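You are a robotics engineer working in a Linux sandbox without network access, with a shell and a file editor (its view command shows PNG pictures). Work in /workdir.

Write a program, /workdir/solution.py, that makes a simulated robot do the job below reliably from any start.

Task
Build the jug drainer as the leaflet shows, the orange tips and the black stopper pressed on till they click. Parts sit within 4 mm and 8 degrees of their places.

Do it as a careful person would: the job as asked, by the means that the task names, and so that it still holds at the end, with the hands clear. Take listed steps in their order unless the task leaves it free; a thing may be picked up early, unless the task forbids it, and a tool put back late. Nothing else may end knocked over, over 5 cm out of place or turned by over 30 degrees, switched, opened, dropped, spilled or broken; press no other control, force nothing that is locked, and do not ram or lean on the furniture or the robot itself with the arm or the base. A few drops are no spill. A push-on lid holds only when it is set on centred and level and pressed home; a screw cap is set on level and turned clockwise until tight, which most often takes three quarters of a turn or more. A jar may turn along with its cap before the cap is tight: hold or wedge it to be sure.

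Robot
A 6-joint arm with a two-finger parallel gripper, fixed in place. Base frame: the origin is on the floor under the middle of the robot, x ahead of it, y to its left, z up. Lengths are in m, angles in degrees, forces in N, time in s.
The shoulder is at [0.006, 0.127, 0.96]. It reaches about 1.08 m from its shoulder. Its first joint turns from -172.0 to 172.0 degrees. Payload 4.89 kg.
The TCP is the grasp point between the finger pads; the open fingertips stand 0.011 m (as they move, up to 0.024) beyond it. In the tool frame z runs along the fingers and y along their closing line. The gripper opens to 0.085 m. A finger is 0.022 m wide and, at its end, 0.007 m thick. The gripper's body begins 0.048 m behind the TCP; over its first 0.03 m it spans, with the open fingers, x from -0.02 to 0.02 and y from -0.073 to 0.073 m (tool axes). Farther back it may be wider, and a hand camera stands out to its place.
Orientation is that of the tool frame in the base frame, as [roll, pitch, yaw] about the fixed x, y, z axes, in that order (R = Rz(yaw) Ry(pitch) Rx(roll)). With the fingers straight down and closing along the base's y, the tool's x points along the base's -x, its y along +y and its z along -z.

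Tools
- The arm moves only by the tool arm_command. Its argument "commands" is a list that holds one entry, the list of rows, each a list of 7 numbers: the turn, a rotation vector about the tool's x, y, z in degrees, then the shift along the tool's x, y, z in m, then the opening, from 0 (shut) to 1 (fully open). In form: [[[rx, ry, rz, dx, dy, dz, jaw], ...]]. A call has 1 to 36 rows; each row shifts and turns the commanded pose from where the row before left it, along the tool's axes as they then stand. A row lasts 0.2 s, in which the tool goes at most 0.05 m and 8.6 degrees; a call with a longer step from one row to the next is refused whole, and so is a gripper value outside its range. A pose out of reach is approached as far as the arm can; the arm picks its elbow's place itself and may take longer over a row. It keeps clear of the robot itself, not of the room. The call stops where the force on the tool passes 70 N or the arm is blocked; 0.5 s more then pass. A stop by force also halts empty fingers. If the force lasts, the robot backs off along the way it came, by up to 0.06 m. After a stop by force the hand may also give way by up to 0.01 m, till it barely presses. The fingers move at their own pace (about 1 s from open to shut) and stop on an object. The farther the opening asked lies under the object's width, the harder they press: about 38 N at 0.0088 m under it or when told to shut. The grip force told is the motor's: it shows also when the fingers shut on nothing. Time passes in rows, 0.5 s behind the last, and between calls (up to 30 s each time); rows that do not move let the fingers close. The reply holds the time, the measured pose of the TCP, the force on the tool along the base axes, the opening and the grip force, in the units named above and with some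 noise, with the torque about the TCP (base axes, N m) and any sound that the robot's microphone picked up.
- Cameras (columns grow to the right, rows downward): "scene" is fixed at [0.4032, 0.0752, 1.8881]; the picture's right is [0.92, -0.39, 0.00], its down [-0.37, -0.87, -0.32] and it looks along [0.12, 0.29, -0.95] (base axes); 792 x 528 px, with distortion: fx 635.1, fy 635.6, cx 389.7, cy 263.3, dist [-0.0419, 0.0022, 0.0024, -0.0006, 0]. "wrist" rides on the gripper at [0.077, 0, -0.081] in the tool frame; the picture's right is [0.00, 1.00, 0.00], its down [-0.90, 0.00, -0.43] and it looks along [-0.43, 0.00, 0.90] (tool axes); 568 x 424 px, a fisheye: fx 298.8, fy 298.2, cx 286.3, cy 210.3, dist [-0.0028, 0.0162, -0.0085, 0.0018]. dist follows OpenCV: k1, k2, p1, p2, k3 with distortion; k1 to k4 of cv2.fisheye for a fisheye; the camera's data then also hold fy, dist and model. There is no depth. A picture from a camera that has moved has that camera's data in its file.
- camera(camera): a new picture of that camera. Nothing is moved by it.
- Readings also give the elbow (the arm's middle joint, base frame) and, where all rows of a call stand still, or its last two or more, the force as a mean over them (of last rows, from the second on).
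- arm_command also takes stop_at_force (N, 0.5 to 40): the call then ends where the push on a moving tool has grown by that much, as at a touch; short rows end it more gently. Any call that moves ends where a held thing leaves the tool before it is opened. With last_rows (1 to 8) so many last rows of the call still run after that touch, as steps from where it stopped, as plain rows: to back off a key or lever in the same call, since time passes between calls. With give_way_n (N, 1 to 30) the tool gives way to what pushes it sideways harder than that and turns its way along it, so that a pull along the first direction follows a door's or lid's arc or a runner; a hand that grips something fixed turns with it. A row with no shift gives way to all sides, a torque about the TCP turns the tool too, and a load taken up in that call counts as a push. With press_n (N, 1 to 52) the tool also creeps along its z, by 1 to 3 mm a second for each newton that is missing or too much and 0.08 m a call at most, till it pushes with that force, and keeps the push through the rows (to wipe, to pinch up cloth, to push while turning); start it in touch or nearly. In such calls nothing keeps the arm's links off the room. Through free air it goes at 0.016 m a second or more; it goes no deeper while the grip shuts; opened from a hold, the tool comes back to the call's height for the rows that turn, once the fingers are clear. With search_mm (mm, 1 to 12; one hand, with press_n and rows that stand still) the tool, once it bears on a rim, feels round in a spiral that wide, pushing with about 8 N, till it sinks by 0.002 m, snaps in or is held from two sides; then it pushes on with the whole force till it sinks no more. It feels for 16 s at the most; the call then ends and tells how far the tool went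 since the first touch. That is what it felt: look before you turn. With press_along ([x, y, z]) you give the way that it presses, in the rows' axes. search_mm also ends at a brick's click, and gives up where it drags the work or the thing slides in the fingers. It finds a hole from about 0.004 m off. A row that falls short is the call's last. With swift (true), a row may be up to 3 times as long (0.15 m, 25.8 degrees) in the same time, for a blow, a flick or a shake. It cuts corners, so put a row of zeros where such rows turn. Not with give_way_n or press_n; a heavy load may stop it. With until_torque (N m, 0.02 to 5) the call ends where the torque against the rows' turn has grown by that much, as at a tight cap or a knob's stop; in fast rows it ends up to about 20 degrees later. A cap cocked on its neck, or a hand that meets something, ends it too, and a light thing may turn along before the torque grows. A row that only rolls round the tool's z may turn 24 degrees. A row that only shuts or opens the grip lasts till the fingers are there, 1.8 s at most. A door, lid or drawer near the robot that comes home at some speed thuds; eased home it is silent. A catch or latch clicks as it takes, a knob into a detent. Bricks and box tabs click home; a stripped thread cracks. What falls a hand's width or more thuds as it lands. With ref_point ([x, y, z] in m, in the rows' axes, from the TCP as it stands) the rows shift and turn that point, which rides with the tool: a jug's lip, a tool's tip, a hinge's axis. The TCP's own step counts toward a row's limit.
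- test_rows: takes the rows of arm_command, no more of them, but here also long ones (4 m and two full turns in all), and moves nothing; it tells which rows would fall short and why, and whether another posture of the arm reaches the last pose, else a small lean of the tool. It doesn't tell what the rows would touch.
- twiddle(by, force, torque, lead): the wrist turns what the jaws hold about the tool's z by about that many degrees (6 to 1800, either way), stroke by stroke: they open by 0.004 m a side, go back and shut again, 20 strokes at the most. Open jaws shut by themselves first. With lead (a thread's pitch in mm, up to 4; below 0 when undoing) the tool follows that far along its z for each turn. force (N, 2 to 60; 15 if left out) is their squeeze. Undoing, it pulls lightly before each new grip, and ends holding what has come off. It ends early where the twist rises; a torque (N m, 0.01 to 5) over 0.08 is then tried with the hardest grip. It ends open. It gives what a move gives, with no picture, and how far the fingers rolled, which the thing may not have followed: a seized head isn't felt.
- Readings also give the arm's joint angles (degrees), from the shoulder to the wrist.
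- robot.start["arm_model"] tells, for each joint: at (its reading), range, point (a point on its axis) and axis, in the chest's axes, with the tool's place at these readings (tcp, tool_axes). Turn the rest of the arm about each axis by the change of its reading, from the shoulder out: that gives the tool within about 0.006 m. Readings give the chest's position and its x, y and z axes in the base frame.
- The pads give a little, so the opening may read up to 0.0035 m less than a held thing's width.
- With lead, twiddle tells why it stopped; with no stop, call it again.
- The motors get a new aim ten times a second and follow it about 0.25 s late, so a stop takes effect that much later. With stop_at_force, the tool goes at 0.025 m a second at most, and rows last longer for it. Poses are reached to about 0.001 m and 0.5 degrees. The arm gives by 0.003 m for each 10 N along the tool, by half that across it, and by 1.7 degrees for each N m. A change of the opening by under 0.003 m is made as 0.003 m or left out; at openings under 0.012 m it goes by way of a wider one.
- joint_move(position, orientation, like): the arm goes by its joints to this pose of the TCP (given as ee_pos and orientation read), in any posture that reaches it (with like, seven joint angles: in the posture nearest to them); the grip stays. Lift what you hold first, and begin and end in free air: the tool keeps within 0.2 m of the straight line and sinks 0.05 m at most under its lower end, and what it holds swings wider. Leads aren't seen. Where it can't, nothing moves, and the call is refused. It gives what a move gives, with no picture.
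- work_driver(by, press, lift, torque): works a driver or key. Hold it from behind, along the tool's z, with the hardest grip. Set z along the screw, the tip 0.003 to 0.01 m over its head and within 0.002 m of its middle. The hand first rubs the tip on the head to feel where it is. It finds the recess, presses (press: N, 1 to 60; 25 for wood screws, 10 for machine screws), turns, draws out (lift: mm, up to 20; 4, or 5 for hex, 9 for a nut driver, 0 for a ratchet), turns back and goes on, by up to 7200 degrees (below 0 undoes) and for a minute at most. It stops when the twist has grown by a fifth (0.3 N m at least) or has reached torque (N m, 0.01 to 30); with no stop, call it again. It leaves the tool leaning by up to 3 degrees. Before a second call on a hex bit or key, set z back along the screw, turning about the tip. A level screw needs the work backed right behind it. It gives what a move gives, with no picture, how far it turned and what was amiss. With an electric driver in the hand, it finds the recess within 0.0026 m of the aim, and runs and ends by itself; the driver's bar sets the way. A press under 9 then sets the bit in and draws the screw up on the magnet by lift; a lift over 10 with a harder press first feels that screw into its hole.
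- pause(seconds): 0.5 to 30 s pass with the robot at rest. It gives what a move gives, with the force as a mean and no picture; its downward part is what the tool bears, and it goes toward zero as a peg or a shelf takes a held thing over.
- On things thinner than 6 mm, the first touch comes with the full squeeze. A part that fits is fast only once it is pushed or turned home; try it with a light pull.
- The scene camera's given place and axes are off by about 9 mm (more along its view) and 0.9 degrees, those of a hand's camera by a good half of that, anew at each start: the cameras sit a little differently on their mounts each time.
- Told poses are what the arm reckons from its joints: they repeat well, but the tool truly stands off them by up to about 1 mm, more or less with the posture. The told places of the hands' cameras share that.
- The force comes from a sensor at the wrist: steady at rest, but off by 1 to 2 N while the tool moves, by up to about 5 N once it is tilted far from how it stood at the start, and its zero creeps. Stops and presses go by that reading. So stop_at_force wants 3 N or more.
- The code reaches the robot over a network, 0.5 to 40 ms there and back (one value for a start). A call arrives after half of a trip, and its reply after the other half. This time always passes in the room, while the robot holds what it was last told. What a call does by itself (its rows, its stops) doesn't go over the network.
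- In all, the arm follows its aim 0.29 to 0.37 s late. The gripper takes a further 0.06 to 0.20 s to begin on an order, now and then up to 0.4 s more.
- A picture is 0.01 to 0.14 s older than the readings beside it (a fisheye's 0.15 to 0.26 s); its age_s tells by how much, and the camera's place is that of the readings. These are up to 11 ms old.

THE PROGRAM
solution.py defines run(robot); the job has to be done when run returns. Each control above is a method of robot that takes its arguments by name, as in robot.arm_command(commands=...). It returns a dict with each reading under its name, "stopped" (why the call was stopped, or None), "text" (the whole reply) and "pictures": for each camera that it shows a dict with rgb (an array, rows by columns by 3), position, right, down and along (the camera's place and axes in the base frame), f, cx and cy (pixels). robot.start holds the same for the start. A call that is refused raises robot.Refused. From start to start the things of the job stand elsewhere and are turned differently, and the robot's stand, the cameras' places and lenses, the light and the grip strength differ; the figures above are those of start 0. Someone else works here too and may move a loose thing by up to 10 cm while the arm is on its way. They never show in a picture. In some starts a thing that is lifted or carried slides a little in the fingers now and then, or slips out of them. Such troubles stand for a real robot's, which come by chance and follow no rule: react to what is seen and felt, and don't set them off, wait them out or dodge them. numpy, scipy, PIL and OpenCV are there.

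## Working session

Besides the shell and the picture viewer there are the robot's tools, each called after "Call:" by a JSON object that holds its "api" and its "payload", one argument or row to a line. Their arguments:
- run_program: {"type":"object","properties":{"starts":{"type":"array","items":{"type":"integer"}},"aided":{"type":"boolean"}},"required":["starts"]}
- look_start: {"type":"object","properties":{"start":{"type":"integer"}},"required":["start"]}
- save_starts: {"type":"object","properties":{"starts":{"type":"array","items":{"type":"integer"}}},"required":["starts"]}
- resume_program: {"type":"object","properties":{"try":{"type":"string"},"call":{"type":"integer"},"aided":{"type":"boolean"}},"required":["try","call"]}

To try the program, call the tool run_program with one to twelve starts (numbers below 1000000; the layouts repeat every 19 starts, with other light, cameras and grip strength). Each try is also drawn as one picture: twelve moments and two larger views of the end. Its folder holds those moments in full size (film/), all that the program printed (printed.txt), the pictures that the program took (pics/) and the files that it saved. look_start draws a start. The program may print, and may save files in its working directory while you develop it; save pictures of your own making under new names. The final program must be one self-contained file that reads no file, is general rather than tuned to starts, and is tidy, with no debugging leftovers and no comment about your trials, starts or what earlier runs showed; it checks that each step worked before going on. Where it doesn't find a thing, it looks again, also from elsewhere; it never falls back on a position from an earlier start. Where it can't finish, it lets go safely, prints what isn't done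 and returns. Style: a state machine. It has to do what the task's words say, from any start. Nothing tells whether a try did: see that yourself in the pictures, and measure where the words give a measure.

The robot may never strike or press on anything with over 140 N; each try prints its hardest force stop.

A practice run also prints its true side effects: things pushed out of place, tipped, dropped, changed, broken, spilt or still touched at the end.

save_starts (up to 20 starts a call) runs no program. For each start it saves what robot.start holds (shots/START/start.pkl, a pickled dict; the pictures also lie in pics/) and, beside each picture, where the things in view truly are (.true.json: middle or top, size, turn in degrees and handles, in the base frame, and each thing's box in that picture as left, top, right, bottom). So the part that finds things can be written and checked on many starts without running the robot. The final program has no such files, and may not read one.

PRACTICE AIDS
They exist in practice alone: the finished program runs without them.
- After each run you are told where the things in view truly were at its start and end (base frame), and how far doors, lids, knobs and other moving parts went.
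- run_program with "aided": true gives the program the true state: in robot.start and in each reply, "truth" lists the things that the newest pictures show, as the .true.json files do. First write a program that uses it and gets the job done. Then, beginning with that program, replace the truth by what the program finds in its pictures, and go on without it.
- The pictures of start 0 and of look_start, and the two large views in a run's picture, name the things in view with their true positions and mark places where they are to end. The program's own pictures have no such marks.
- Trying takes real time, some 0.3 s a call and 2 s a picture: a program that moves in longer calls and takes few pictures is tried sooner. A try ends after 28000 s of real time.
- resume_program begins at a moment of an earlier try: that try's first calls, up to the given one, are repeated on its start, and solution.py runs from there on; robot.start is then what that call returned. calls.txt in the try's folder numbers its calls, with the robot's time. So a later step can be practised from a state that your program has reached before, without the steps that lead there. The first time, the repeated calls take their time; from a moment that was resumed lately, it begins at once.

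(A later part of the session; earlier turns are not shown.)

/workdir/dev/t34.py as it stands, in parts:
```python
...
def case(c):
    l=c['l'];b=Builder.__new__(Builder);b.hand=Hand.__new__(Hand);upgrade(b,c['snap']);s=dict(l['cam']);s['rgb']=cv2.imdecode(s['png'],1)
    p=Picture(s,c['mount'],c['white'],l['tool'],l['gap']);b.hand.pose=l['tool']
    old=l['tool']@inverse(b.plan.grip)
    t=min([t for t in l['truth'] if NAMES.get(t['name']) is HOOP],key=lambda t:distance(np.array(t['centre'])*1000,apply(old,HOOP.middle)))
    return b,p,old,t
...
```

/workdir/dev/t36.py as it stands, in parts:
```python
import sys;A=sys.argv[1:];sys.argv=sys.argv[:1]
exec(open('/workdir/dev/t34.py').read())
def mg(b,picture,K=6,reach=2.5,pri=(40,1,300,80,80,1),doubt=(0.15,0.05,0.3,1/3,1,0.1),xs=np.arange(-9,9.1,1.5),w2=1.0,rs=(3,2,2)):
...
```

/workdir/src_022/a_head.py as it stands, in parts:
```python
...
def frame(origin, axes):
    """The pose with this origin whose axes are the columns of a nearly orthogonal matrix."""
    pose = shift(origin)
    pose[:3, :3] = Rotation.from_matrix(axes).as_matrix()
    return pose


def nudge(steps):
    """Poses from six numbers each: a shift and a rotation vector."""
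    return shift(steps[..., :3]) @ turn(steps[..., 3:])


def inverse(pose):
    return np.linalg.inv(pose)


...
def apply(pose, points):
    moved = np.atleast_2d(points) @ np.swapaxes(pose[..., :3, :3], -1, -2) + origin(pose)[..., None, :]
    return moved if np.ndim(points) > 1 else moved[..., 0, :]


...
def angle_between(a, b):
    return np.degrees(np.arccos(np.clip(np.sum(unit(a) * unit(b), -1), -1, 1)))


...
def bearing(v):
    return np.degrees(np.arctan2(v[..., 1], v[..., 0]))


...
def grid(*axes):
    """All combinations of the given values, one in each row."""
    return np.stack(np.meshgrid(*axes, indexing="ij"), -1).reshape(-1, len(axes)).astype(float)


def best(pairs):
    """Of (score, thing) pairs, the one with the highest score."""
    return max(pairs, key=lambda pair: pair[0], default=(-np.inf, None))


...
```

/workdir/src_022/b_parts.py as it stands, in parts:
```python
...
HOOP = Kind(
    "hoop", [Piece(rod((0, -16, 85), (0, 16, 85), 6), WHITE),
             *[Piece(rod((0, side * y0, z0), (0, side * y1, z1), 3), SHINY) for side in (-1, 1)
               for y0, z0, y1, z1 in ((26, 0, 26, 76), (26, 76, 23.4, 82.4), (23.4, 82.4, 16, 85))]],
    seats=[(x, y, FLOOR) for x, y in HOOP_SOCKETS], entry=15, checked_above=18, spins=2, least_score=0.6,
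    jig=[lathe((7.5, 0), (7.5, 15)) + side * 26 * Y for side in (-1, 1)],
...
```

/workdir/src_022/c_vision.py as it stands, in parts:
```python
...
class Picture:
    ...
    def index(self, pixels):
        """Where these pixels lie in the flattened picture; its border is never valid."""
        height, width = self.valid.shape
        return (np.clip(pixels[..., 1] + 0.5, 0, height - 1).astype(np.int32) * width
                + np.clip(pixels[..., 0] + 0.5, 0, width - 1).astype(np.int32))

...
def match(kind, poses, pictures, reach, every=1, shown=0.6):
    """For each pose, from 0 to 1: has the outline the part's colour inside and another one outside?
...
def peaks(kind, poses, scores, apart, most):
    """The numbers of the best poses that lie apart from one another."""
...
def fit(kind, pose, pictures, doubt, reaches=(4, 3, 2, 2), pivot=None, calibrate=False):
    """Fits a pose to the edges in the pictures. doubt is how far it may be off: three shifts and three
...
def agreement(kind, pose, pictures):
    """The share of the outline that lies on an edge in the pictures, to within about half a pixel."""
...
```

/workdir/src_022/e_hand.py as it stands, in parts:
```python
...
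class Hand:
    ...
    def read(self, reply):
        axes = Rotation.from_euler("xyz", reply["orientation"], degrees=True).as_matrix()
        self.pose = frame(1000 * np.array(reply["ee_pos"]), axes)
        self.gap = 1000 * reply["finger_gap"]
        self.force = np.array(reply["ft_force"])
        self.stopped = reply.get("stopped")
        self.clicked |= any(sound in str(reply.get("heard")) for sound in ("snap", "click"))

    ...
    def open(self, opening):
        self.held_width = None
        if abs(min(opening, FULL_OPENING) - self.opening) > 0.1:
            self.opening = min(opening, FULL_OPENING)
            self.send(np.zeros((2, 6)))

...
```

```bash
cd /workdir; sed -n 290,570p src/f_job.py
```

```text
    def make_plan(self, part, terrain, shunned, tight=False):
        """A plan that builds the part in, or that stands it upright in the open."""
        kind, plans = self.kind, []
        if kind.jig or part.tilt < 45:
            ends = alike(kind, shift(kind.let_go * Z) @ self.seat_pose(kind, self.seat))
            plans.append(plan_move(kind, part.pose, ends, 0, terrain, shunned, final=True, tight=tight))
        if not kind.jig and not (part.tilt < 45 and plans[0] and plans[0].cost < 3):
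            places = self.free_places(terrain)
            ends = np.concatenate([places @ attitudes(kind, tilt, np.inf)[0] for tilt in (0, *kind.topples_upright)])
            plans.append(plan_move(kind, part.pose, ends, 5 if part.tilt < 45 else 3, terrain, shunned, tight=tight))
        return cheapest(plans)

    def make_thorough_plan(self, part, terrain, shunned):
        """Also weighs tight grips, and first laying the part in the open, where it can be taken better."""
        kind, plans = self.kind, [self.make_plan(part, terrain, shunned)]
        if plans[0] and plans[0].cost < 6.5:
            return plans[0]
        plans.append(self.make_plan(part, terrain, shunned, tight=True))
        places = self.free_places(terrain)
        lying = min(kind.rests, key=lambda tilt: abs(tilt - 90))
        if abs(lying - 90) < 5:
            ends = places[::2] @ attitudes(kind, lying, np.inf)[0]
            sequels = [self.make_plan(Part(kind, end), terrain, []) for end in ends]
            penalties = np.array([1.5 + sequel.cost if sequel else np.inf for sequel in sequels])
            plans.append(plan_move(kind, part.pose, ends, penalties, terrain, shunned, tight=True))
        if distance(part.middle, origin(places[0])) > 70:
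            bottom = part.middle * (1, 1, 0) + apply(part.pose, kind.corners)[:, 2].min() * Z
            ends = places @ shift(-bottom) @ part.pose
            plans.append(plan_move(kind, part.pose, ends, 10, terrain, shunned, tight=True))
            if cheapest(plans) is None:
                return plan_move(kind, part.pose, ends[::2], 12, terrain, shunned, tight=True, askew=True)
        return cheapest(plans)

    def pick(self):
        hand, part, kind = self.hand, self.part, self.kind
        self.plan = plan = self.make_thorough_plan(part, self.terrain(without=part), self.shunned)
        if plan is None or plan.cost > 18 and self.plan_to_shove():
            return self.shove
        self.shunned.append(plan.start @ plan.grip)
        self.misses.append(part.middle)
        hand.travel(shift(55 * Z) @ plan.start @ plan.grip, self.terrain(), margin=25)
        picture = hand.look()
        pose = fit(kind, plan.start, [picture], [1.5, 1.5, 0.2, 0.3, 0.3, 0.5], (4, 3, 2))
        if match(kind, pose[None], [picture], 1.5, shown=0.3)[0] < 0.6 * kind.least_score:
            return self.choose
        tool = pose @ plan.grip
        hand.open(plan.opening)
        hand.move(shift(52 * Z) @ tool)
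        if hand.move(tool, 3, touch=5):
            if origin(hand.pose)[2] > origin(tool)[2] + 4:
                hand.rise(45, 10)
                return self.inspect
            hand.rise(0.7 + fingertip(plan.width) - fingertip(hand.gap))
        if not hand.take(plan.width):
            self.release()
            return self.inspect
        self.shunned.pop()
        self.misses = []
        self.insertions = 0
        part.source = part.middle if part.source is None else part.source
        plan.grip = shift((origin(hand.pose) - origin(tool))[2] * pose[2, :3]) @ plan.grip
        hand.rise(20, 10)
        return self.carry if plan.final else self.set_down

    def carry_to(self, pose):
        load = apply(inverse(self.plan.grip), self.kind.surface)
        self.hand.travel(pose @ self.plan.grip, self.terrain(without=self.part), load, margin=22 + 25 * min(self.blocks, 3))

    def carry(self):
        self.carry_to(shift((self.kind.entry - self.kind.let_go + 20) * Z) @ self.plan.end)
        return self.align

    def measure_grip(self, picture):
        """The part's pose in the fingers. It may have slid down, unless a touch has told its height, or swung."""
        hand, kind = self.hand, self.kind
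        pivot = frame(apply(hand.pose, 10 * Z), np.c_[hand.across, np.cross(Z, hand.across), Z])
        slides = [0] if self.insertions else np.arange(-18, 2, 1.5)
        rolls = np.arange(-9, 9.1, 1.5) if kind is HOOP else [0]
        slips = grid([-2, 0, 2], [0], slides, rolls, np.arange(-15, 15.1, 0.5), [0])
        doubts = (abs(slips) / (40, 1, 200, 60, 150, 1)).sum(1) * (5 if kind.clicks else 1)
        poses = pivot @ nudge(slips) @ inverse(pivot) @ hand.pose @ inverse(self.plan.grip)
        scores = match(kind, poses, [picture], 1.5, shown=0.15) - doubts
        rated = []
        for number in [*peaks(kind, poses, scores, 1.2, 20), doubts.argmin()]:
            pose = fit(kind, poses[number], [picture], [0.3, 0.1, 0.5, 0.5, 1.1, 0.1], (2, 2, 2), pivot)
            rated.append((scores[number] + 2 * (agreement(kind, pose, [picture]) - doubts[number]), pose))
        return best(rated)[1]

    def align(self):
        """Measures the base and how the part sits in the fingers, and brings the part over its seat."""
        hand, kind, plan = self.hand, self.kind, self.plan
        for _ in range(3):
            picture = hand.look()
            base = settle_base(self.base, [picture])
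            plan.end, self.base = base @ inverse(self.base) @ plan.end, base
            pose = self.measure_grip(picture)
            plan.slide += origin(hand.pose @ inverse(plan.grip))[2] - origin(pose)[2]
            plan.grip = inverse(pose) @ hand.pose
            goal = shift((kind.entry - kind.let_go + 9) * Z) @ plan.end
            miss = distance(apply(pose, kind.corners)[:, :2], apply(goal, kind.corners)[:, :2]).max()
            hand.move(goal @ plan.grip, 10)
            if miss < 2:
                break
        return self.insert

    def insert(self):
        """Lowers the part till it touches, feels for its seat if need be, and lets go only once it is in."""
        hand, kind, plan = self.hand, self.kind, self.plan
        goal, rim = plan.end @ plan.grip, kind.entry - kind.let_go

        def height():
            return origin(hand.pose)[2] - origin(goal)[2]

        def is_in():
            return hand.clicked or height() < 4 or height() + plan.slide < (rim - 1.7 if kind.clicks else min(0.55 * rim, 22))

        def lower(aside):
            return hand.move(shift(aside - (plan.slide + 6) * Z) @ goal, 2.5, touch=5)

        touched = lower(0 * Z)
        touch = height()
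        for step in (2.5, -2.5, 5, -5) if kind.jig and self.insertions == 1 else ():
            if touched and not is_in():
                hand.rise(4)
                hand.move(shift(step * hand.across + (touch + 3) * Z) @ goal)
                touched = lower(step * hand.across)
        if touched and not is_in() and (self.insertions == 2 or not kind.jig):
            hand.press(10, search_mm=4)
        if (touched or kind.let_go) and is_in():
            if not kind.let_go and not hand.clicked:
                hand.press(30 if kind.clicks else 8)
            self.part.pose = self.seat_pose(kind, self.seat)
            self.release()
            return self.press_home if kind.clicks and not hand.clicked else self.verify
        slid = max(touch - rim, -plan.slide)
        plan.grip, plan.slide = shift(slid * plan.end[2, :3]) @ plan.grip, plan.slide + slid
        hand.rise(rim + slid + 9 - height(), 8)
        self.insertions += 1
        if self.insertions < 3:
            return self.align
        plan.end, plan.final = plan.start, False
        return self.set_down

    def release(self):
        self.hand.open(self.plan.opening)
        self.hand.aim = self.hand.pose
        self.hand.rise(50)

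    def press_home(self):
        """Presses the part on from above with the shut fingers, and feels how high it then stands."""
        hand, part = self.hand, self.part
        top = apply(self.seat_pose(self.kind, self.seat), 2 * self.kind.middle)
        tools = shift(top + fingertip(0) * Z) @ turn(Z, np.arange(0, 360, 30)) @ turn(Y, 180)
        tool = tools[self.terrain(without=part).cost(tools, 0, 0).argmin()]
        hand.travel(shift(30 * Z) @ tool, self.terrain(), margin=20)
        hand.open(0)
        hand.clicked = False
        touched = hand.move(shift(-4 * Z) @ tool, 2, touch=5)
        if touched:
            hand.press(38)
        height = origin(hand.pose)[2] - origin(tool)[2]
        hand.rise(40)
        if hand.clicked or touched and height < 2:
            part.seat = self.seat
            return self.choose
        self.empty_places.append(part.middle)
        return self.seek

    def sits(self, part, seat, pictures):
        """Measures a part near a seat, and tells whether it sits in it."""
        kind, wanted = part.kind, self.seat_pose(part.kind, seat)
        heights = np.arange(0, min(kind.entry, 15) + 1, 3)
        starts, fits = shift(heights[:, None] * Z) @ wanted, []
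        for spread, tries, bonus in (([0.5, 0.5, 1, 2.5, 2.5, 1], 80, 0.2), ([2, 2, 2, 7, 7, 6], 400, 0)):
            poses, scores = climb(kind.crown, starts, pictures, spread, [2.5, 2, 1.5, 1.5], starts, tries)
            pose = poses[(scores - heights / 300).argmax()]
            pose = fit(kind.crown, pose, pictures, [0.3, 0.3, 1, 1, 1, 1], pivot=shift(origin(pose)))
            fits.append((likeness(kind.crown, pose, pictures) + bonus, pose))
        score, pose = best(fits)
        if score < 1.15:
            return False
        part.pose = pose @ kind.flip if kind in (POST, HOLDER) and is_upside_down(kind, pose, pictures) else pose
        foot = min(kind.entry, kind.middle[2]) * Z
        offset = apply(part.pose, foot) - apply(wanted, foot)
        return distance(np.maximum(offset, (-99, -99, 0)), 0) < 4 and part.tilt < 6 + 120 / kind.radius

    def verify(self):
        if self.sits(self.part, self.seat, self.look_closely(self.part)):
            self.part.seat = self.seat
        return self.choose if self.attempts == 1 and self.part.seat is not None else self.inspect

    # ------------------------------------------------------------ states: trouble and the end

    def set_down(self):
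        self.carry_to(shift(30 * Z) @ self.plan.end)
        self.hand.move(shift(-4 * Z) @ self.plan.end @ self.plan.grip, 2, touch=4)
        self.part.pose = self.plan.end
        self.release()
        return self.inspect if self.insertions or self.blocks else self.choose

    def plan_to_shove(self):
        return plan_shove(self.kind, self.part.pose, self.terrain(without=self.part), self.terrain(), self.shunned)

    def shove(self):
        """Shoves a part that the fingers cannot get round to where they can."""
        hand, part, plan = self.hand, self.part, self.plan_to_shove()
        if plan is None:
            self.attempts += 2
            self.empty_places.append(part.middle)
            return self.seek
        tool, way = plan
        self.shunned.append(tool)
        hand.open(0)
        hand.travel(shift(30 * Z) @ tool, self.terrain(), margin=25)
        if hand.move(shift(-1.5 * Z) @ tool, 3, touch=4):
            hand.rise(1)
        start = origin(hand.aim)
        hand.move(shift(way) @ hand.aim, 5, touch=6)
        gone = (origin(hand.aim) - start) * (1, 1, 0)
        part.source = part.middle if part.source is None else part.source
        part.pose = shift(gone - unit(gone) * min(12, distance(gone, 0))) @ part.pose
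        hand.move(shift(50 * Z - 6 * unit(way)) @ hand.aim, 15)
        return self.inspect

    def recover(self):
        """A part has slipped out: lets it come to rest, and looks for it where it fell."""
        self.part.pose = self.hand.pose @ inverse(self.plan.grip)
        self.hand.open(self.plan.opening)
        self.robot.pause(seconds=2)
        self.hand.rise(50)
        return self.seek

    def back_off(self):
        """Draws a blocked arm up from things, or, high over them, toward the middle of its reach."""
        hand = self.hand
        self.attempts += 1
        self.blocks += bool(hand.stopped)
        if self.attempts > self.MOST_ATTEMPTS or self.kit is None:
            return self.give_up
        outward = (origin(hand.pose) - SHOULDER) * (1, 1, 0)
        high = origin(hand.pose)[2] > origin(self.kit)[2] + 210
        hand.move(shift(np.clip(550 - distance(outward, 0), -60, 60) * unit(outward) * high + (25 if high else 45) * Z) @ hand.aim, 10)
        if hand.held_width:
            return self.carry if self.plan.final else self.set_down
        return self.inspect if self.surveys else self.find_base

    def inspect(self):
        """Looks over the base and what is built, with the hand clear; what is out of place is taken up again."""
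        self.rise_clear()
        pictures = [self.look_at(apply(self.kit, (x, -10, 60)), 290, lean=lean, side=side)
                    for x, lean, side in ((-90, 15, 15), (0, -10, 0), (90, 15, -15))]
        self.base = follow_base(self.base, pictures)
        capped = [part.seat for part in self.parts if part.kind is TIP]
        for part in self.parts:
            if part.seat is None or part.kind.clicks or part.kind is POST and part.seat in capped:
                continue
            part.pose = self.seat_pose(part.kind, part.seat)
            if not self.sits(replace(part), part.seat, pictures) and not self.sits(part, part.seat, self.look_closely(part)):
                part.seat = None
                self.repairs += 1
        if not self.open_steps():
            print("The jug drainer is built.")
            return None
        return self.give_up if self.repairs > self.MOST_REPAIRS else self.choose

    def give_up(self):
        """Puts back what is in the hand, draws the hand away and tells what is left to do."""
        try:
            if self.hand.held_width:
                self.plan.end = self.plan.start
                self.set_down()
            if self.kit is not None:
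                self.rise_clear()
        except (Slipped, Blocked, self.robot.Refused):
            self.hand.open(FULL_OPENING)
        print("Not done:", ", ".join(f"{kind.name} {seat + 1}" for kind, seat in self.open_steps()))


def run(robot):
    Builder(robot).run()
```

```bash
cd /workdir; cat dev/tv.py; echo ------; cat dev/t39.py; echo ------; cat dev/t40.py; echo ------; cat dev/t43.py; echo -----; cat dev/t34.py; echo ----; cat dev/t38.py
```

```text
import sys,pickle,glob,time
sys.path.insert(0,'/workdir/dev')
from mont import mont
from show import L
for f in sorted(glob.glob('/workdir/src/[a-x]_*.py')): exec(compile(open(f).read(),f,'exec'))
np.set_printoptions(precision=2,suppress=True,linewidth=200)
NAMES={'jug post':POST,'splash collar':COLLAR,'post tip':TIP,'lid hoop':HOOP,'drain stopper':STOPPER,'drain disc':DISC,'spoon holder':HOLDER,'holder divider':DIVIDER}
RUNS=['009_start%d'%k for k in(3,4,5,7,8,10,11,12,13,14,15,19)]+['008_start%d'%k for k in(1,2,9,18)]+['007_start6']
def toolof(l): return frame(l['p']*1000,l['R'])
class Run:
    def __init__(s,name):
        s.log=L(name);s.name=name;B,yaw=s.log[0]['base'];s.base=shift(B*1000)@turn(Z,yaw);k=s.log[0]['cal']
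        s.mount=shift(k[:3])@turn(-k[3:6])
        s.white=np.median([Picture(l['cam'],s.mount,None,toolof(l),l['gap']*1000).white for l in s.log[1:5]],0)
    def pic(s,l): return Picture(l['cam'],s.mount,s.white,toolof(l),l['gap']*1000)
    def tagged(s,t): return [l for l in s.log if l['tag']==t]
def truepose(t):
    k=NAMES[t['name']];return k,shift(np.array(t['centre'])*1000)@turn(Z,t['yaw'])@shift(-k.middle)
def draw(p,items,box=60,scale=3,at=None):
    im=np.clip(p.rgb[:,:,::-1]*215,0,255).astype(np.uint8);im[p.valid==0]=im[p.valid==0]//2+np.uint8([0,0,60])
    P=[p.project(apply(T,k.outline(origin(inverse(T)@p.camera),int(max(60,2*k.radius)))[0])) for k,T in items]
    o=np.zeros(2,int)
    if box:
        m=((P[0].min(0)+P[0].max(0))/2 if at is None else p.project(at)).astype(int);o=np.clip(m,box,np.array(im.shape[1::-1])-box)-box;im=im[o[1]:o[1]+2*box,o[0]:o[0]+2*box]
    im=cv2.resize(im,None,fx=scale,fy=scale,interpolation=cv2.INTER_CUBIC)
    for px in P:
        for q in (px-o+.5)*scale-.5:
            if abs(q).max()<5000: cv2.circle(im,(int(q[0]*16),int(q[1]*16)),12,(255,0,255),-1,cv2.LINE_AA,4)
    return im
class Run2:
    def __init__(s,name):
        s.log=L(name);s.name=name;l=[l for l in s.log if l['tag']=='survey'][0];s.mount=l['mount'];s.white=l['white'];s.base=l['base']
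        s.truth0={}
    def shot(s,l): c=dict(l['cam']);c['rgb']=cv2.imdecode(c['png'],1);return c
    def pic(s,l): return Picture(s.shot(l),s.mount,s.white,l['tool'],l['gap'])
    def tagged(s,t,kind=None): return [l for l in s.log if l['tag']==t and (kind is None or l['kind']==kind)]
    def builder(s):
        b=Builder.__new__(Builder);b.boards,b.jigs,b.parts,b.empty_places,b.shunned,b.misses=[],[],[],[],[],[];b.part=None;b.sources={};b.kind=None;b.adopt_base(s.base);return b
KINDS={k.name:k for k in LEAFLET_ORDER}
def at(r,tag,call): return [l for l in r.log if l['tag']==tag and l['call']>call]
_h=open('/workdir/dev/y_dev.py').read();exec(_h[_h.index('def _snap'):_h.index('def _wrap')])
def upgrade(b,d):
    d=dict(d);d['plan']=d['plan'] and {'opening':d['plan']['width']+13,**d['plan']};src=d.pop('sources',{});d.setdefault('blocks',0);d.setdefault('misses',[]);_restore(b,d)
    J=[]
    for j in b.jigs:
        if len(j)==16 and abs(np.ptp(j[:,2])-15)<.1:
            m=j.mean(0);m[2]=j[:,2].min();v=np.linalg.svd((j-j.mean(0))[:,:2])[2][0];J+=[lathe((7.5,0),(7.5,15))+m+s*26*np.r_[v,0] for s in(-1,1)]
        else: J.append(j)
    b.jigs=J
    if b.part and (d['kind'],d['seat']) in src: b.part.source=src[d['kind'],d['seat']]
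def state(r,name,call):
    l=[l for l in r.log if l['tag']=='state' and l['name']==name and l['call']>=call][0]
    b=Builder.__new__(Builder);b.hand=Hand.__new__(Hand);upgrade(b,l['snap']);b.first_pictures=r.first
    return b
Run2.first=cached_property(lambda s:[s.pic(l) for l in s.tagged('survey')[:10]]);Run2.first.__set_name__(Run2,'first')

import os
ALL=[os.path.basename(os.path.dirname(f)) for f in sorted(glob.glob('/workdir/runs/0[1-9]*/log.pkl')) if f.split('/')[3][:3]>='014' and os.path.getsize(f)>3e6]
_RE={}
for _f in glob.glob('/workdir/dev/recal*.pkl'): _RE.update(pickle.load(open(_f,'rb')))
_init=Run2.__init__
def _i(s,name,re=True):
    _init(s,name)
    if re and name in _RE:
        s.base,s.mount=_RE[name]
        s.white=np.mean([Picture(s.shot(l),s.mount,None,l['tool'],l['gap']).white for l in s.tagged('find_base')[-2:]],0)
Run2.__init__=_i
def true_of(ls,k): 
    o={}
    for l in ls:
        for t in l['truth'] or []:
            if NAMES.get(t['name']) is k: o[tuple(t['centre'])]=t
    return list(o.values())
------
exec(open('/workdir/dev/tv.py').read())
s=open('/workdir/dev/t36.py').read();exec(s[s.index('def mg'):s.index('D=(0.15')])
J=dict(K=30,reach=1.5,pri=(40,1,200,60,150,1),doubt=(0.3,0.1,0.5,2,4,0.1),w2=2,rs=(2,2,2))
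V={'A':dict(K=1),'new':1};_={'J12':dict(J,K=12),'J2':dict(J,K=12,pri=(40,1,200,60,80,1),doubt=(0.2,0.05,0.4,0.5,1.5,0.1)),'J3':dict(J,K=12,reach=2.5,pri=(40,1,300,60,80,1),doubt=(0.15,0.05,0.3,1/3,1,0.1),rs=(3,2,2))}
rows=[]
for n in ALL[int(sys.argv[1])::2]:
    r=Run2(n)
    for j,s in enumerate(r.log):
        if s['tag']!='state' or s['name']!='align' or j+1>=len(r.log) or r.log[j+1]['tag']!='align': continue
        l=r.log[j+1];b=Builder.__new__(Builder);b.hand=Hand.__new__(Hand);upgrade(b,s['snap']);k=b.kind;b.hand.pose=l['tool'];old=l['tool']@inverse(b.plan.grip)
        T=[t for t in l['truth'] if NAMES.get(t['name']) is k and distance(np.array(t['centre'])*1000,apply(old,k.middle))<25]
        if not T: continue
        t=T[0];p=r.pic(l);o={}
        for v,a in list(V.items())+[('none',None)]:
            P=b.measure_grip(p) if a==1 else mg(b,p,xs=[0],**a) if a else old;tt=min(t['tilt'],180-t['tilt']);o[v]=np.r_[(apply(P,k.middle)-np.array(t['centre'])*1000)@level(turn(Z,bearing(l['tool'][:3,1])-90))[:3,:3],min(angle_between(P[:3,2],Z),angle_between(P[:3,2],-Z))-tt]
        rows.append((k.name,n,l['call'],o))
pickle.dump(rows,open('/tmp/r%s.pkl'%sys.argv[1],'wb'))
------
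import pickle,numpy as np
np.set_printoptions(precision=2,suppress=True,linewidth=200)
R=sum([pickle.load(open('/tmp/r%d.pkl'%i,'rb')) for i in(0,1)],[])
for k in sorted({r[0] for r in R}):
    S=[r[3] for r in R if r[0]==k];print(k,len(S))
    for v in S[0]:
        E=np.array([s[v] for s in S]);print('  %-5s'%v,abs(E).mean(0),'bad',int((abs(E[:,3])>3).sum()),int((abs(E[:,0])>1.6).sum()),int((abs(E[:,2])>3).sum()))
------
exec(open('/workdir/dev/tv.py').read())
for a in sys.argv[1:]:
    n,lo,hi=a.split(':');r=Run2(n);ims=[]
    for j,l in enumerate(r.log):
        if l['tag']!='align' or not int(lo)<=l['call']<=int(hi): continue
        k=KINDS[l['kind']];nx=[x for x in r.log[j:] if x['tag']=='state'][0]['snap'];T=l['tool']@inverse(nx['plan']['grip'])
        t=min([t for t in l['truth'] if NAMES.get(t['name']) is k],key=lambda t:distance(np.array(t['centre'])*1000,apply(T,k.middle)))
        B=[t for t in l['truth'] if 'base' in t['name']];B=B and (np.array(B[0]['centre'])*1000-origin(nx['base']))@nx['kit'][:3,:3]
        print(n,l['call'],'lean %.0f'%angle_between(l['tool'][:3,2],-Z),'tilt %.1f/%d'%(angle_between(T[:3,2],Z),t['tilt']),'true-meas',((np.array(t['centre'])*1000-apply(T,k.middle))@nx['kit'][:3,:3]).round(1),'yaw %.1f/%s base %.1f'%(bearing(T[:3,0]),t['yaw'],bearing(nx['base'][:3,0])),'base true-meas',np.round(B,1)[:2],'foot',apply(inverse(nx['kit']),origin(T)).round(1))
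-----
# hoop grip measurement against the truth, over all align pictures
exec(open('/workdir/dev/tv.py').read())
import os
if not os.path.exists('/tmp/hoopcases.pkl'):
    C=[]
    for n in ALL:
        r=Run2(n)
        S=[l for l in r.log if l['tag']=='state' and l['name']=='align' and l['snap']['kind']=='hoop']
        for s in S:
            ls=[]
            for l in r.log[[id(x) for x in r.log].index(id(s))+1:]:
                if l['tag']!='align': break
                ls.append(l)
            for i,l in enumerate(ls): C.append(dict(run=n,l=l,snap=s['snap'],round=i,mount=r.mount,white=r.white))
    pickle.dump(C,open('/tmp/hoopcases.pkl','wb'))
C=pickle.load(open('/tmp/hoopcases.pkl','rb'))
def case(c):
    l=c['l'];b=Builder.__new__(Builder);b.hand=Hand.__new__(Hand);upgrade(b,c['snap']);s=dict(l['cam']);s['rgb']=cv2.imdecode(s['png'],1)
    p=Picture(s,c['mount'],c['white'],l['tool'],l['gap']);b.hand.pose=l['tool']
    old=l['tool']@inverse(b.plan.grip)
    t=min([t for t in l['truth'] if NAMES.get(t['name']) is HOOP],key=lambda t:distance(np.array(t['centre'])*1000,apply(old,HOOP.middle)))
    return b,p,old,t
if __name__=='__main__' and len(sys.argv)>1:
    E=[]
    for i,c in enumerate(C):
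        if c['snap']['insertions'] or c['round']: continue
        b,p,old,t=case(c);T=b.measure_grip(p);e=(apply(T,HOOP.middle)-np.array(t['centre'])*1000)@T[:3,:3]
        d=angle_between(T[:3,2],Z)-t['tilt'];E.append(np.r_[e,d])
        if abs(d)>1.2 or abs(e[:2]).max()>1.5: print(i,c['run'],c['l']['call'],'w',b.plan.width,'meas %.1f old %.1f true %s'%(angle_between(T[:3,2],Z),angle_between(old[:3,2],Z),t['tilt']),e,'lean %.0f'%angle_between(c['l']['tool'][:3,2],-Z))
    print(len(E),np.sqrt(np.mean(np.square(E),0)))
----
import pickle,numpy as np
np.set_printoptions(precision=1,suppress=True,linewidth=200)
a,b=[pickle.load(open('/tmp/r%d.pkl'%i,'rb')) for i in(0,1)];info=np.array(a[0]+b[0]);C=pickle.load(open('/tmp/hoopcases.pkl','rb'))
E=np.array(a[1]['E']+b[1]['E']);N=np.array(a[1]['none']+b[1]['none'])
for j in np.argsort(info[:,0]):
    i=info[j]
    if i[1]>0 or i[2]>=20: c=C[int(i[0])];print(int(i[0]),c['run'],c['l']['call'],'ins %d lean %.0f true tilt %d'%tuple(i[1:]),'E',E[j],'none',N[j])
```

```bash
cd /workdir; cat dev/y_dev.py; echo -----; cat dev/h_drop.py; echo ----; cat dev/mk.sh; cat dev/t20.py; cat dev/ed.py; df -h /workdir | tail -1
```

```text
# ======================= dev harness
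import pickle as _pk, time as _tm, traceback as _tb
np.set_printoptions(precision=1,suppress=True,linewidth=200)
_LOG=[];_OUT=[];_B=[None];_ST=['']
def say(*a): _OUT.append(' '.join(str(x) for x in a))
class _Proxy:
    def __init__(s,r): s.r=r;s.start=r.start;s.Refused=r.Refused;s.last=r.start;s.n=0
    def __getattr__(s,name):
        f=getattr(s.r,name)
        def g(**k):
            s.n+=1
            try: o=f(**k)
            except s.r.Refused as e: say('   REFUSED',e);raise
            if 'ee_pos' in o: s.last=o
            if name=='camera':
                b=_B[0];c=dict(o['pictures'][k['camera']]);c['png']=cv2.imencode('.png',c.pop('rgb'))[1]
                _LOG.append(dict(tag=_ST[0],call=s.n,cam=c,tool=b.hand.pose,gap=b.hand.gap,truth=o.get('truth'),mount=b.hand.mount,white=b.hand.white,base=b.base,kind=b.kind and b.kind.name,seat=b.seat,pose=b.part and b.part.pose,grip=b.plan and b.plan.grip,keys=list(o)))
            x={a:v for a,v in o.items() if a in('heard','stopped') and v or a.startswith('the tool')}
            if x or 'press_n' in k: say('   >',s.n,{a:v for a,v in k.items() if a!='commands'},str(x)[:230],o.get('ft_force'),'z %.1f'%(1000*o['ee_pos'][2]) if 'ee_pos' in o else '')
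            return o
        return g
def _where(b,T,k):
    return '%s tilt %.0f'%(apply(inverse(b.kit)@T,k.middle),angle_between(T[:3,2],Z))
def _truth(b,kind,near):
    names={'post':'jug post','collar':'splash collar','orange tip':'post tip','hoop':'lid hoop','stopper':'drain stopper','divider':'holder divider'}
    c=[t for l in [l for l in _LOG if l['tag']!='state'][-2:] for t in l['truth'] or [] if t['name']==names.get(kind.name,kind.name)]
    if not c: return ''
    t=min(c,key=lambda t:distance(np.array(t['centre'])*1000,near));return 'ERR %s true tilt %d'%(near-np.array(t['centre'])*1000,t['tilt'])
def _snap(b):
    import copy
    d={k:v for k,v in vars(b).items() if k not in('robot','hand','parts','part','kind','plan','_g','first_pictures')}
    d['parts']=[dict(vars(p),kind=p.kind.name) for p in b.parts];d['part']=b.parts.index(b.part) if b.part in b.parts else None
    d['kind']=b.kind and b.kind.name;d['plan']=b.plan and vars(b.plan);d['hand']={k:v for k,v in vars(b.hand).items() if k!='robot'}
    return copy.deepcopy(d)
def _restore(b,d):
    import copy
    d=copy.deepcopy(d);K={k.name:k for k in LEAFLET_ORDER};vars(b.hand).update(d.pop('hand'));vars(b).update(d)
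    b.parts=[Part(**dict(p,kind=K[p['kind']])) for p in d['parts']];b.part=None if d['part'] is None else b.parts[d['part']]
    b.kind=K.get(d['kind']);b.plan=d['plan'] and Plan(**d['plan']);b._g=b.plan and b.plan.grip
def _wrap(name):
    f=getattr(Builder,name)
    def g(b):
        _ST[0]=name;r=b.robot;t=_tm.process_time();say('%s call %d t=%.0f %s %s'%(name.upper(),r.n,r.last['clock'],b.kind.name if b.kind else '',b.seat))
        _LOG.append(dict(tag='state',name=name,call=r.n,snap=_snap(b),truth=None))
        try: nxt=f(b)
        except (Slipped,Blocked) as e: say('   EXC',type(e).__name__,'err',origin(b.hand.pose),_tb.extract_tb(e.__traceback__)[1].line[:70]);raise
        if name in('locate','verify','seek') and b.part and b.part.pose is not None: say('  ',_where(b,b.part.pose,b.kind),_truth(b,b.kind,b.part.middle),'seat',b.part.seat)
        if name=='calibrate': say('   mount',origin(b.hand.mount),rotation_vector(np.eye(4),b.hand.mount),'base',origin(b.base))
        if name=='survey':
            for p in [p for p in b.parts if b.kind in(None,p.kind) and p.seat is None]: say('    ',p.kind.name,p.pose is not None and _where(b,p.pose,p.kind))
        if name=='pick' and b.plan:
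            p=b.plan;say('   plan cost %.1f final %s w %s lean %.0f->%.0f gap %.1f'%(p.cost,p.final,p.width,angle_between((p.start@p.grip)[:3,2],-Z),angle_between((p.end@p.grip)[:3,2],-Z),b.hand.gap),origin(p.grip));b._g=p.grip
        if name=='align': d=inverse(b._g)@b.plan.grip;say('   slip',origin(d),rotation_vector(np.eye(4),d),'goal z %.1f'%origin(b.plan.end@b.plan.grip)[2])
        if _tm.process_time()-t>3: say('   cpu %.0f'%(_tm.process_time()-t))
        return _HOOK(b,name,nxt)
    setattr(Builder,name,g)
for _n in('shove find_base calibrate survey choose locate seek pick carry align insert press_home set_down verify recover back_off inspect give_up').split(): _wrap(_n)
_move=Hand.move
def _m(h,goal,pace=40.,touch=None):
    r=_move(h,goal,pace,touch);e=origin(h.pose)-origin(goal)
    if not r and distance(e,0)>1.3: say('   lag',e,pace)
    return r
Hand.move=_m
def _HOOK(b,name,nxt): return nxt
def run(robot):
    r=_Proxy(robot);b=_B[0]=Builder(r)
    try: b.run()
    except Exception: say(_tb.format_exc());print(_tb.format_exc()[-600:])
    finally:
        _pk.dump(_LOG,open('log.pkl','wb'));open('o.txt','w').write('\n'.join(_OUT))
-----

_R=[None];_DROP=[None];_DONE=set();_SKIP=[0]
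_send=Hand.send
def _s(h,steps,**o):
    if _DROP[0] is not None and h.held_width and 'press_n' not in o:
        if _DROP[0]<len(steps):
            n=_DROP[0];_DROP[0]=None
            rows=[[*map(float,s),(h.opening if i<n else min(h.gap+8,85))/85] for i,s in enumerate(list(steps[:n+3]))]
            rows=(rows+[[0]*6+[min(h.gap+8,85)/85]]*2)[:36]
            h.opening=min(h.gap+8,85);h.read(h.robot.arm_command(commands=[rows]));h.aim=h.pose;h.held_width=None
            say('   DROPPED at',apply(inverse(_B[0].kit),origin(h.pose)));raise Slipped
        _DROP[0]-=len(steps)
    return _send(h,steps,**o)
Hand.send=_s
def _HOOK(b,name,nxt):
    if _R[0] is None: _R[0]=np.random.default_rng(int(b.robot.start['pictures']['scene']['rgb'].sum()))
    key=(b.kind and b.kind.name,b.seat)
    if name=='pick' and b.hand.held_width and key not in _DONE:
        _DONE.add(key)
        if _R[0].random()<(0.25 if len(b.kind.seats)>1 else 0.4): _DROP[0]=int(_R[0].integers(0,42))
    if name in('align','set_down'): _DROP[0]=None
    return nxt
----
#!/bin/bash
cd /workdir; cat src/[a-x]_*.py > solution.py
[ "$1" = final ] && exit
cat dev/y_dev.py >> solution.py
[ -n "$1" ] && cat "$1" >> solution.py
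python -c "import solution"
# replay the first seek after each drop
exec(open('/workdir/dev/tv.py').read())
def tru(ls,k,near):
    c=[t for l in ls for t in l['truth'] or [] if NAMES.get(t['name']) is k]
    return min(c,key=lambda t:distance(np.array(t['centre'])*1000,near)) if c else None
for name in sys.argv[1:]:
    only=None
    if ':' in name: name,only=name.split(':');only=[int(x) for x in only.split(',')]
    r=Run2(name);S=[l for l in r.log if l['tag']=='state']
    for p,s,n in zip(S,S[1:],S[2:]):
        if s['name']!='seek' or (p['name']!='recover' if only is None else s['call'] not in only): continue
        ls=[l for l in r.log if l['tag']=='seek' and s['call']<l['call']<=n['call']][:3];b=state(r,'seek',s['call']);ps=[r.pic(l) for l in ls];it=iter(ps)
        b.look_at=lambda *a,**k:next(it);b.rise_clear=lambda:0;t0=time.time();k=b.kind;part=b.part;was=part.middle
        if part.source is None: part.source=np.zeros(3)
        nxt=b.seek().__name__;K=inverse(b.kit)
        if part.pose is None: print(name,s['call'],k.name,'NOT FOUND; truth',[(apply(K,np.array(t['centre'])*1000).round().tolist(),t['tilt']) for t in ls[1]['truth'] if NAMES.get(t['name']) is k],'from',apply(K,was).round(),'%.0fs'%(time.time()-t0),flush=True);continue
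        t=tru(ls,k,part.middle);e=t and distance(part.middle,np.array(t['centre'])*1000)
        print(name,s['call'],k.name,apply(K,part.middle).round(),'tilt %.0f'%angle_between(part.pose[:3,2],Z),t and '/%d err %.0f'%(t['tilt'],e),'m %.2f'%match(k,part.pose[None],[r.pic(l) for l in ls],2)[0],'%.0fs'%(time.time()-t0),'' if t and e<6 else '<<<<',flush=True)
def edit(p,*pairs):
    p='/workdir/'+p;s=open(p).read()
    for a,b in pairs:
        if isinstance(a,tuple):
            i=s.index(a[0]);j=s.index(a[1],i);s=s[:i]+b+s[j:]
        else:
            assert a in s,a;s=s.replace(a,b)
    open(p,'w').write(s)
/dev/vda        252G   11G   71G  14% /
```

```bash
cd /workdir; export OMP_NUM_THREADS=1 OPENBLAS_NUM_THREADS=1; rm -f /tmp/hoopcases.pkl; python dev/t34.py; cat > dev/t44.py <<'EOF'
# hoop grip measurement incl. yaw: error at the two feet
s=open('/workdir/dev/t34.py').read();exec(s[:s.index("if __name__")])
def mg(b,picture,yaws=[0],dy=0.1,pri=(40,1,200,60,150,60),xs=[-2,0,2],dx=0.3,step=0.5,K=20,rolls=np.arange(-9,9.1,1.5)):
    self=b;hand, kind = self.hand, self.kind
    pivot = frame(apply(hand.pose, 10 * Z), np.c_[hand.across, np.cross(Z, hand.across), Z])
    slides = [0] if self.insertions else np.arange(-18, 2, 1.5)
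    slips = grid(xs, [0], slides, rolls, np.arange(-15, 15.1, step), yaws)
    doubts = (abs(slips) / pri).sum(1)
    poses = pivot @ nudge(slips) @ inverse(pivot) @ hand.pose @ inverse(self.plan.grip)
    scores = match(kind, poses, [picture], 1.5, shown=0.15) - doubts
    rated = []
    for number in [*peaks(kind, poses, scores, 1.2, K), doubts.argmin()]:
        pose = fit(kind, poses[number], [picture], [dx, 0.1, 0.5, 0.5, 1.1, dy], (2, 2, 2), pivot)
        rated.append((scores[number] + 2 * (agreement(kind, pose, [picture]) - doubts[number]), pose))
    return best(rated)[1]
V={'now':{},'fit1':dict(dy=1.),'fit.5':dict(dy=.5),'grid':dict(dy=.5,yaws=[-3,0,3],step=1)}
rows=[]
for i,c in list(enumerate(C))[int(sys.argv[1])::2]:
    if c['round']: continue
    b,p,old,t=case(c);o={}
    for v,a in list(V.items())+[('none',None)]:
        T=mg(b,p,**a) if a is not None else old
        e=(apply(T,HOOP.middle)-np.array(t['centre'])*1000)@T[:3,:3]
        o[v]=np.r_[e,angle_between(T[:3,2],Z)-t['tilt'],(bearing(T[:3,1])-90-t['yaw']+90)%180-90]
    rows.append((c['run'],c['l']['call'],b.insertions,angle_between(c['l']['tool'][:3,2],-Z),b.plan.width,t['tilt'],o))
pickle.dump(rows,open('/tmp/r%s.pkl'%sys.argv[1],'wb'))
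EOF
cat > dev/t45.py <<'EOF'
import pickle,numpy as np
np.set_printoptions(precision=2,suppress=True,linewidth=220)
R=sum([pickle.load(open('/tmp/r%d.pkl'%i,'rb')) for i in(0,1)],[])
for name,S in(('upright',[r for r in R if r[3]<35]),('leaning',[r for r in R if r[3]>=35])):
    print(name,len(S))
    for v in S[0][-1]:
        E=np.array([s[-1][v] for s in S]);print('  %-6s'%v,'mean',E.mean(0),'abs',abs(E).mean(0),'bad',int((abs(E[:,3])>3).sum()),int((abs(E[:,0])>1.6).sum()),int((abs(E[:,4])>2).sum()))
for r in sorted(R):
    if r[3]>=35: print(r[0],r[1],r[2],'lean %.0f w %d tilt %d'%r[3:6],' | '.join('%s x%.1f t%.1f y%.1f'%(v,e[0],e[3],e[4]) for v,e in r[-1].items()))
EOF
(time python dev/t44.py 0) 2>&1 | tail -4 & python dev/t44.py 1; wait; python dev/t45.py
```

```text
real	2m0.491s
user	1m57.946s
sys	0m0.782s
upright 118
  now    mean [-0.02  0.05  0.55  0.24 -0.06] abs [0.59 0.35 0.78 0.58 0.4 ] bad 1 4 2
  fit1   mean [-0.05  0.04  0.56  0.18  0.05] abs [0.56 0.35 0.76 0.54 0.49] bad 0 4 2
  fit.5  mean [-0.02  0.05  0.55  0.24 -0.01] abs [0.59 0.35 0.78 0.58 0.39] bad 1 4 2
  grid   mean [-0.02  0.05  0.56  0.26 -0.01] abs [0.58 0.35 0.79 0.6  0.39] bad 1 4 2
  none   mean [ 0.09  0.01  0.89 -0.36 -0.06] abs [0.73 0.34 1.03 0.59 0.4 ] bad 2 9 2
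leaning 40
  now    mean [ 1.38 -0.07 -0.46 -2.65 -0.63] abs [1.83 0.37 1.72 3.39 1.61] bad 8 12 11
  fit1   mean [ 1.5  -0.04 -0.36 -2.83 -0.54] abs [1.88 0.37 1.94 3.46 1.22] bad 8 9 7
  fit.5  mean [ 1.38 -0.03 -0.35 -2.6  -0.57] abs [1.77 0.37 1.88 3.41 1.36] bad 9 10 8
  grid   mean [ 1.24 -0.04 -0.57 -2.59 -0.48] abs [1.86 0.4  2.11 3.59 1.27] bad 10 9 7
  none   mean [ 1.55 -0.11 -0.13 -5.21 -0.63] abs [2.46 0.47 1.66 5.27 1.62] bad 16 17 13
014_start2 490 0 lean 60 w 58 tilt 2 now x0.3 t-1.1 y0.1 | fit1 x0.3 t-1.0 y0.0 | fit.5 x0.3 t-1.1 y0.1 | grid x0.3 t-1.1 y0.1 | none x1.0 t-1.8 y0.1
015_start23 622 0 lean 53 w 58 tilt 6 now x-3.5 t-3.9 y0.0 | fit1 x-3.3 t-3.5 y0.5 | fit.5 x-3.4 t-3.6 y0.3 | grid x-3.2 t-3.4 y0.3 | none x-3.5 t-5.8 y0.0
015_start23 628 1 lean 53 w 58 tilt 5 now x0.0 t1.2 y0.1 | fit1 x0.1 t1.3 y0.2 | fit.5 x0.1 t1.2 y0.1 | grid x-4.8 t7.1 y0.1 | none x-1.2 t-4.6 y0.1
015_start24 932 0 lean 60 w 58 tilt 2 now x-1.1 t0.7 y-5.5 | fit1 x-1.1 t0.8 y-5.0 | fit.5 x-1.1 t0.7 y-5.3 | grid x-1.1 t0.7 y-5.3 | none x-2.2 t-1.7 y-5.5
015_start24 936 1 lean 60 w 58 tilt 2 now x-0.5 t-0.0 y-5.4 | fit1 x-0.5 t0.1 y-4.9 | fit.5 x-0.4 t0.1 y-5.2 | grid x-0.5 t-0.0 y-5.2 | none x-2.6 t-1.8 y-5.4
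017_start42 411 0 lean 45 w 58 tilt 7 now x-0.7 t1.0 y-0.4 | fit1 x-0.7 t1.0 y-0.3 | fit.5 x-0.7 t1.1 y-0.4 | grid x-0.7 t1.4 y-0.4 | none x-4.7 t-6.9 y-0.3
017_start43 406 0 lean 53 w 58 tilt 1 now x0.9 t-0.2 y0.7 | fit1 x0.8 t-0.2 y0.3 | fit.5 x0.9 t-0.2 y0.4 | grid x0.9 t-0.2 y0.4 | none x0.8 t-0.7 y0.7
020_start50 563 0 lean 60 w 58 tilt 3 now x-0.9 t0.0 y1.3 | fit1 x1.4 t-0.5 y0.6 | fit.5 x1.8 t0.8 y0.8 | grid x1.8 t0.8 y0.8 | none x1.8 t-2.9 y1.3
020_start50 698 0 lean 60 w 58 tilt 3 now x0.9 t-1.0 y0.8 | fit1 x0.9 t-1.0 y0.3 | fit.5 x0.7 t-1.4 y0.5 | grid x0.9 t-1.0 y0.5 | none x1.4 t-2.6 y0.9
020_start50 737 0 lean 52 w 58 tilt 2 now x1.8 t-1.8 y-2.0 | fit1 x1.3 t-1.1 y-0.8 | fit.5 x1.3 t-1.0 y-1.2 | grid x1.2 t-0.9 y-1.1 | none x1.5 t-1.9 y-2.0
020_start50 745 1 lean 57 w 58 tilt 6 now x3.1 t-2.9 y-2.0 | fit1 x1.9 t-0.2 y-0.9 | fit.5 x1.9 t-0.2 y-1.2 | grid x1.9 t-0.2 y-1.2 | none x3.6 t-5.7 y-2.0
020_start50 816 0 lean 53 w 58 tilt 1 now x2.0 t0.1 y0.6 | fit1 x0.6 t0.8 y0.1 | fit.5 x0.7 t0.1 y0.1 | grid x0.7 t0.1 y0.1 | none x0.9 t-0.9 y0.6
020_start51 416 0 lean 45 w 58 tilt 0 now x1.4 t0.4 y0.0 | fit1 x1.1 t0.7 y-0.3 | fit.5 x0.9 t0.6 y-0.3 | grid x0.9 t0.6 y-0.3 | none x1.6 t0.4 y0.1
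020_start51 422 1 lean 48 w 58 tilt 4 now x1.7 t-1.1 y0.6 | fit1 x1.6 t-1.0 y0.2 | fit.5 x1.7 t-1.1 y0.4 | grid x1.6 t-1.0 y0.3 | none x2.9 t-3.9 y0.6
020_start51 428 2 lean 49 w 58 tilt 6 now x2.6 t-2.9 y-0.0 | fit1 x2.6 t-2.9 y0.4 | fit.5 x2.6 t-2.9 y0.2 | grid x2.6 t-2.9 y0.2 | none x3.8 t-5.6 y-0.1
020_start51 565 0 lean 53 w 58 tilt 1 now x1.1 t0.5 y1.4 | fit1 x1.3 t0.8 y0.6 | fit.5 x1.3 t0.7 y0.8 | grid x1.3 t0.7 y0.8 | none x1.6 t-1.0 y1.4
020_start51 573 1 lean 52 w 58 tilt 3 now x1.8 t-0.7 y0.4 | fit1 x1.4 t-0.7 y-0.5 | fit.5 x1.4 t-0.1 y-0.1 | grid x1.4 t-0.1 y-0.1 | none x1.9 t-3.0 y0.5
020_start52 478 0 lean 60 w 58 tilt 2 now x0.3 t-0.2 y0.6 | fit1 x0.2 t-0.4 y0.0 | fit.5 x0.2 t-0.3 y0.2 | grid x0.1 t-0.4 y0.1 | none x0.7 t-1.8 y0.7
020_start52 827 0 lean 45 w 58 tilt 21 now x1.0 t-17.5 y3.7 | fit1 x1.0 t-17.5 y3.6 | fit.5 x0.9 t-17.5 y3.7 | grid x0.6 t-16.6 y3.8 | none x0.4 t-20.9 y3.7
020_start52 831 1 lean 45 w 58 tilt 21 now x1.2 t-18.7 y2.2 | fit1 x1.2 t-18.7 y2.0 | fit.5 x1.2 t-18.7 y2.2 | grid x1.2 t-18.7 y2.2 | none x1.5 t-20.8 y2.2
020_start52 837 2 lean 45 w 58 tilt 21 now x0.7 t-18.8 y0.5 | fit1 x0.7 t-18.8 y0.4 | fit.5 x0.7 t-18.8 y0.5 | grid x0.7 t-18.8 y0.5 | none x1.5 t-21.0 y0.5
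020_start52 873 0 lean 53 w 58 tilt 17 now x9.3 t-12.9 y0.4 | fit1 x10.9 t-15.5 y-0.1 | fit.5 x9.4 t-12.9 y0.2 | grid x9.4 t-12.9 y0.2 | none x11.3 t-16.7 y0.4
020_start52 877 1 lean 53 w 58 tilt 20 now x11.1 t-16.1 y1.3 | fit1 x13.7 t-17.9 y0.4 | fit.5 x11.1 t-16.2 y1.4 | grid x11.1 t-16.2 y1.4 | none x12.7 t-19.9 y1.3
020_start52 881 2 lean 53 w 58 tilt 20 now x9.7 t-13.9 y0.7 | fit1 x11.2 t-16.6 y0.2 | fit.5 x11.2 t-16.7 y0.5 | grid x11.6 t-17.4 y0.5 | none x12.2 t-19.9 y0.8
020_start52 919 0 lean 60 w 58 tilt 10 now x0.7 t0.9 y2.7 | fit1 x0.7 t0.9 y2.9 | fit.5 x0.7 t0.9 y2.8 | grid x0.7 t0.8 y2.8 | none x7.4 t-9.8 y2.7
020_start53 495 0 lean 53 w 58 tilt 4 now x1.2 t-0.2 y-1.7 | fit1 x1.3 t-0.2 y-1.4 | fit.5 x1.3 t-0.2 y-1.6 | grid x1.3 t-0.4 y-1.6 | none x0.2 t-3.8 y-1.8
020_start53 503 1 lean 54 w 58 tilt 6 now x0.6 t-1.6 y-1.3 | fit1 x-0.2 t-3.9 y-1.4 | fit.5 x-0.3 t-4.0 y-1.4 | grid x-0.3 t-4.0 y-1.4 | none x-0.8 t-5.8 y-1.3
020_start53 563 0 lean 38 w 58 tilt 1 now x0.5 t0.6 y-2.5 | fit1 x0.5 t0.3 y-1.2 | fit.5 x0.5 t0.5 y-1.7 | grid x0.6 t0.8 y-1.7 | none x0.1 t-0.8 y-2.5
020_start53 567 1 lean 37 w 58 tilt 1 now x0.1 t-0.4 y-1.6 | fit1 x0.2 t-0.4 y-1.6 | fit.5 x0.2 t-0.4 y-1.6 | grid x0.2 t-0.4 y-1.6 | none x-0.0 t-0.9 y-1.6
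023_start61 489 0 lean 60 w 58 tilt 3 now x-0.5 t0.6 y-1.6 | fit1 x-0.5 t0.5 y0.5 | fit.5 x-0.5 t0.5 y-0.5 | grid x-0.5 t0.5 y-0.5 | none x-1.4 t-2.9 y-1.7
023_start61 495 1 lean 55 w 58 tilt 2 now x-0.7 t-1.6 y-1.5 | fit1 x-0.6 t-1.5 y-0.5 | fit.5 x-0.7 t-1.6 y-1.0 | grid x-0.7 t-1.6 y-1.0 | none x-0.7 t-1.8 y-1.5
023_start61 511 2 lean 56 w 58 tilt 0 now x-0.7 t1.6 y-1.3 | fit1 x-0.7 t1.4 y-0.1 | fit.5 x-0.7 t1.5 y-0.6 | grid x-0.7 t1.5 y-0.6 | none x-0.9 t0.5 y-1.3
023_start66 469 0 lean 45 w 58 tilt 2 now x1.8 t1.1 y0.8 | fit1 x1.7 t1.1 y0.5 | fit.5 x1.7 t1.1 y0.6 | grid x1.0 t-0.5 y0.6 | none x1.2 t-1.8 y0.8
023_start67 374 0 lean 60 w 58 tilt 4 now x1.6 t-0.3 y-4.3 | fit1 x1.6 t-0.2 y-4.6 | fit.5 x1.6 t-0.2 y-4.5 | grid x3.1 t-4.0 y-0.7 | none x2.8 t-3.9 y-4.3
023_start67 380 1 lean 55 w 58 tilt 2 now x3.1 t3.3 y-4.2 | fit1 x4.0 t-1.3 y-4.7 | fit.5 x3.1 t3.4 y-4.3 | grid x0.9 t2.2 y-4.4 | none x1.9 t-1.8 y-4.2
023_start67 396 2 lean 56 w 58 tilt 1 now x1.3 t1.1 y-4.1 | fit1 x1.4 t1.1 y-3.5 | fit.5 x1.4 t1.1 y-3.8 | grid x1.4 t1.1 y-3.8 | none x1.4 t-0.8 y-4.1
023_start67 534 0 lean 60 w 58 tilt 0 now x0.7 t0.4 y-2.0 | fit1 x0.7 t0.4 y-1.6 | fit.5 x0.7 t0.4 y-1.7 | grid x0.7 t0.4 y-1.7 | none x0.6 t0.2 y-2.1
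023_start67 538 1 lean 61 w 58 tilt 0 now x1.0 t1.1 y-2.0 | fit1 x0.8 t0.9 y-1.1 | fit.5 x0.9 t1.0 y-1.6 | grid x0.9 t1.1 y-1.6 | none x0.6 t0.1 y-2.0
023_start67 554 2 lean 62 w 58 tilt 2 now x0.7 t-1.2 y-1.3 | fit1 x0.5 t-0.9 y-0.3 | fit.5 x0.5 t-1.0 y-0.8 | grid x0.5 t-1.0 y-0.8 | none x0.9 t-1.7 y-1.3
023_start67 789 0 lean 60 w 58 tilt 2 now x-0.1 t-1.6 y0.5 | fit1 x0.0 t0.5 y-0.1 | fit.5 x0.1 t0.5 y0.1 | grid x0.6 t0.3 y0.2 | none x-0.2 t-1.9 y0.5
```

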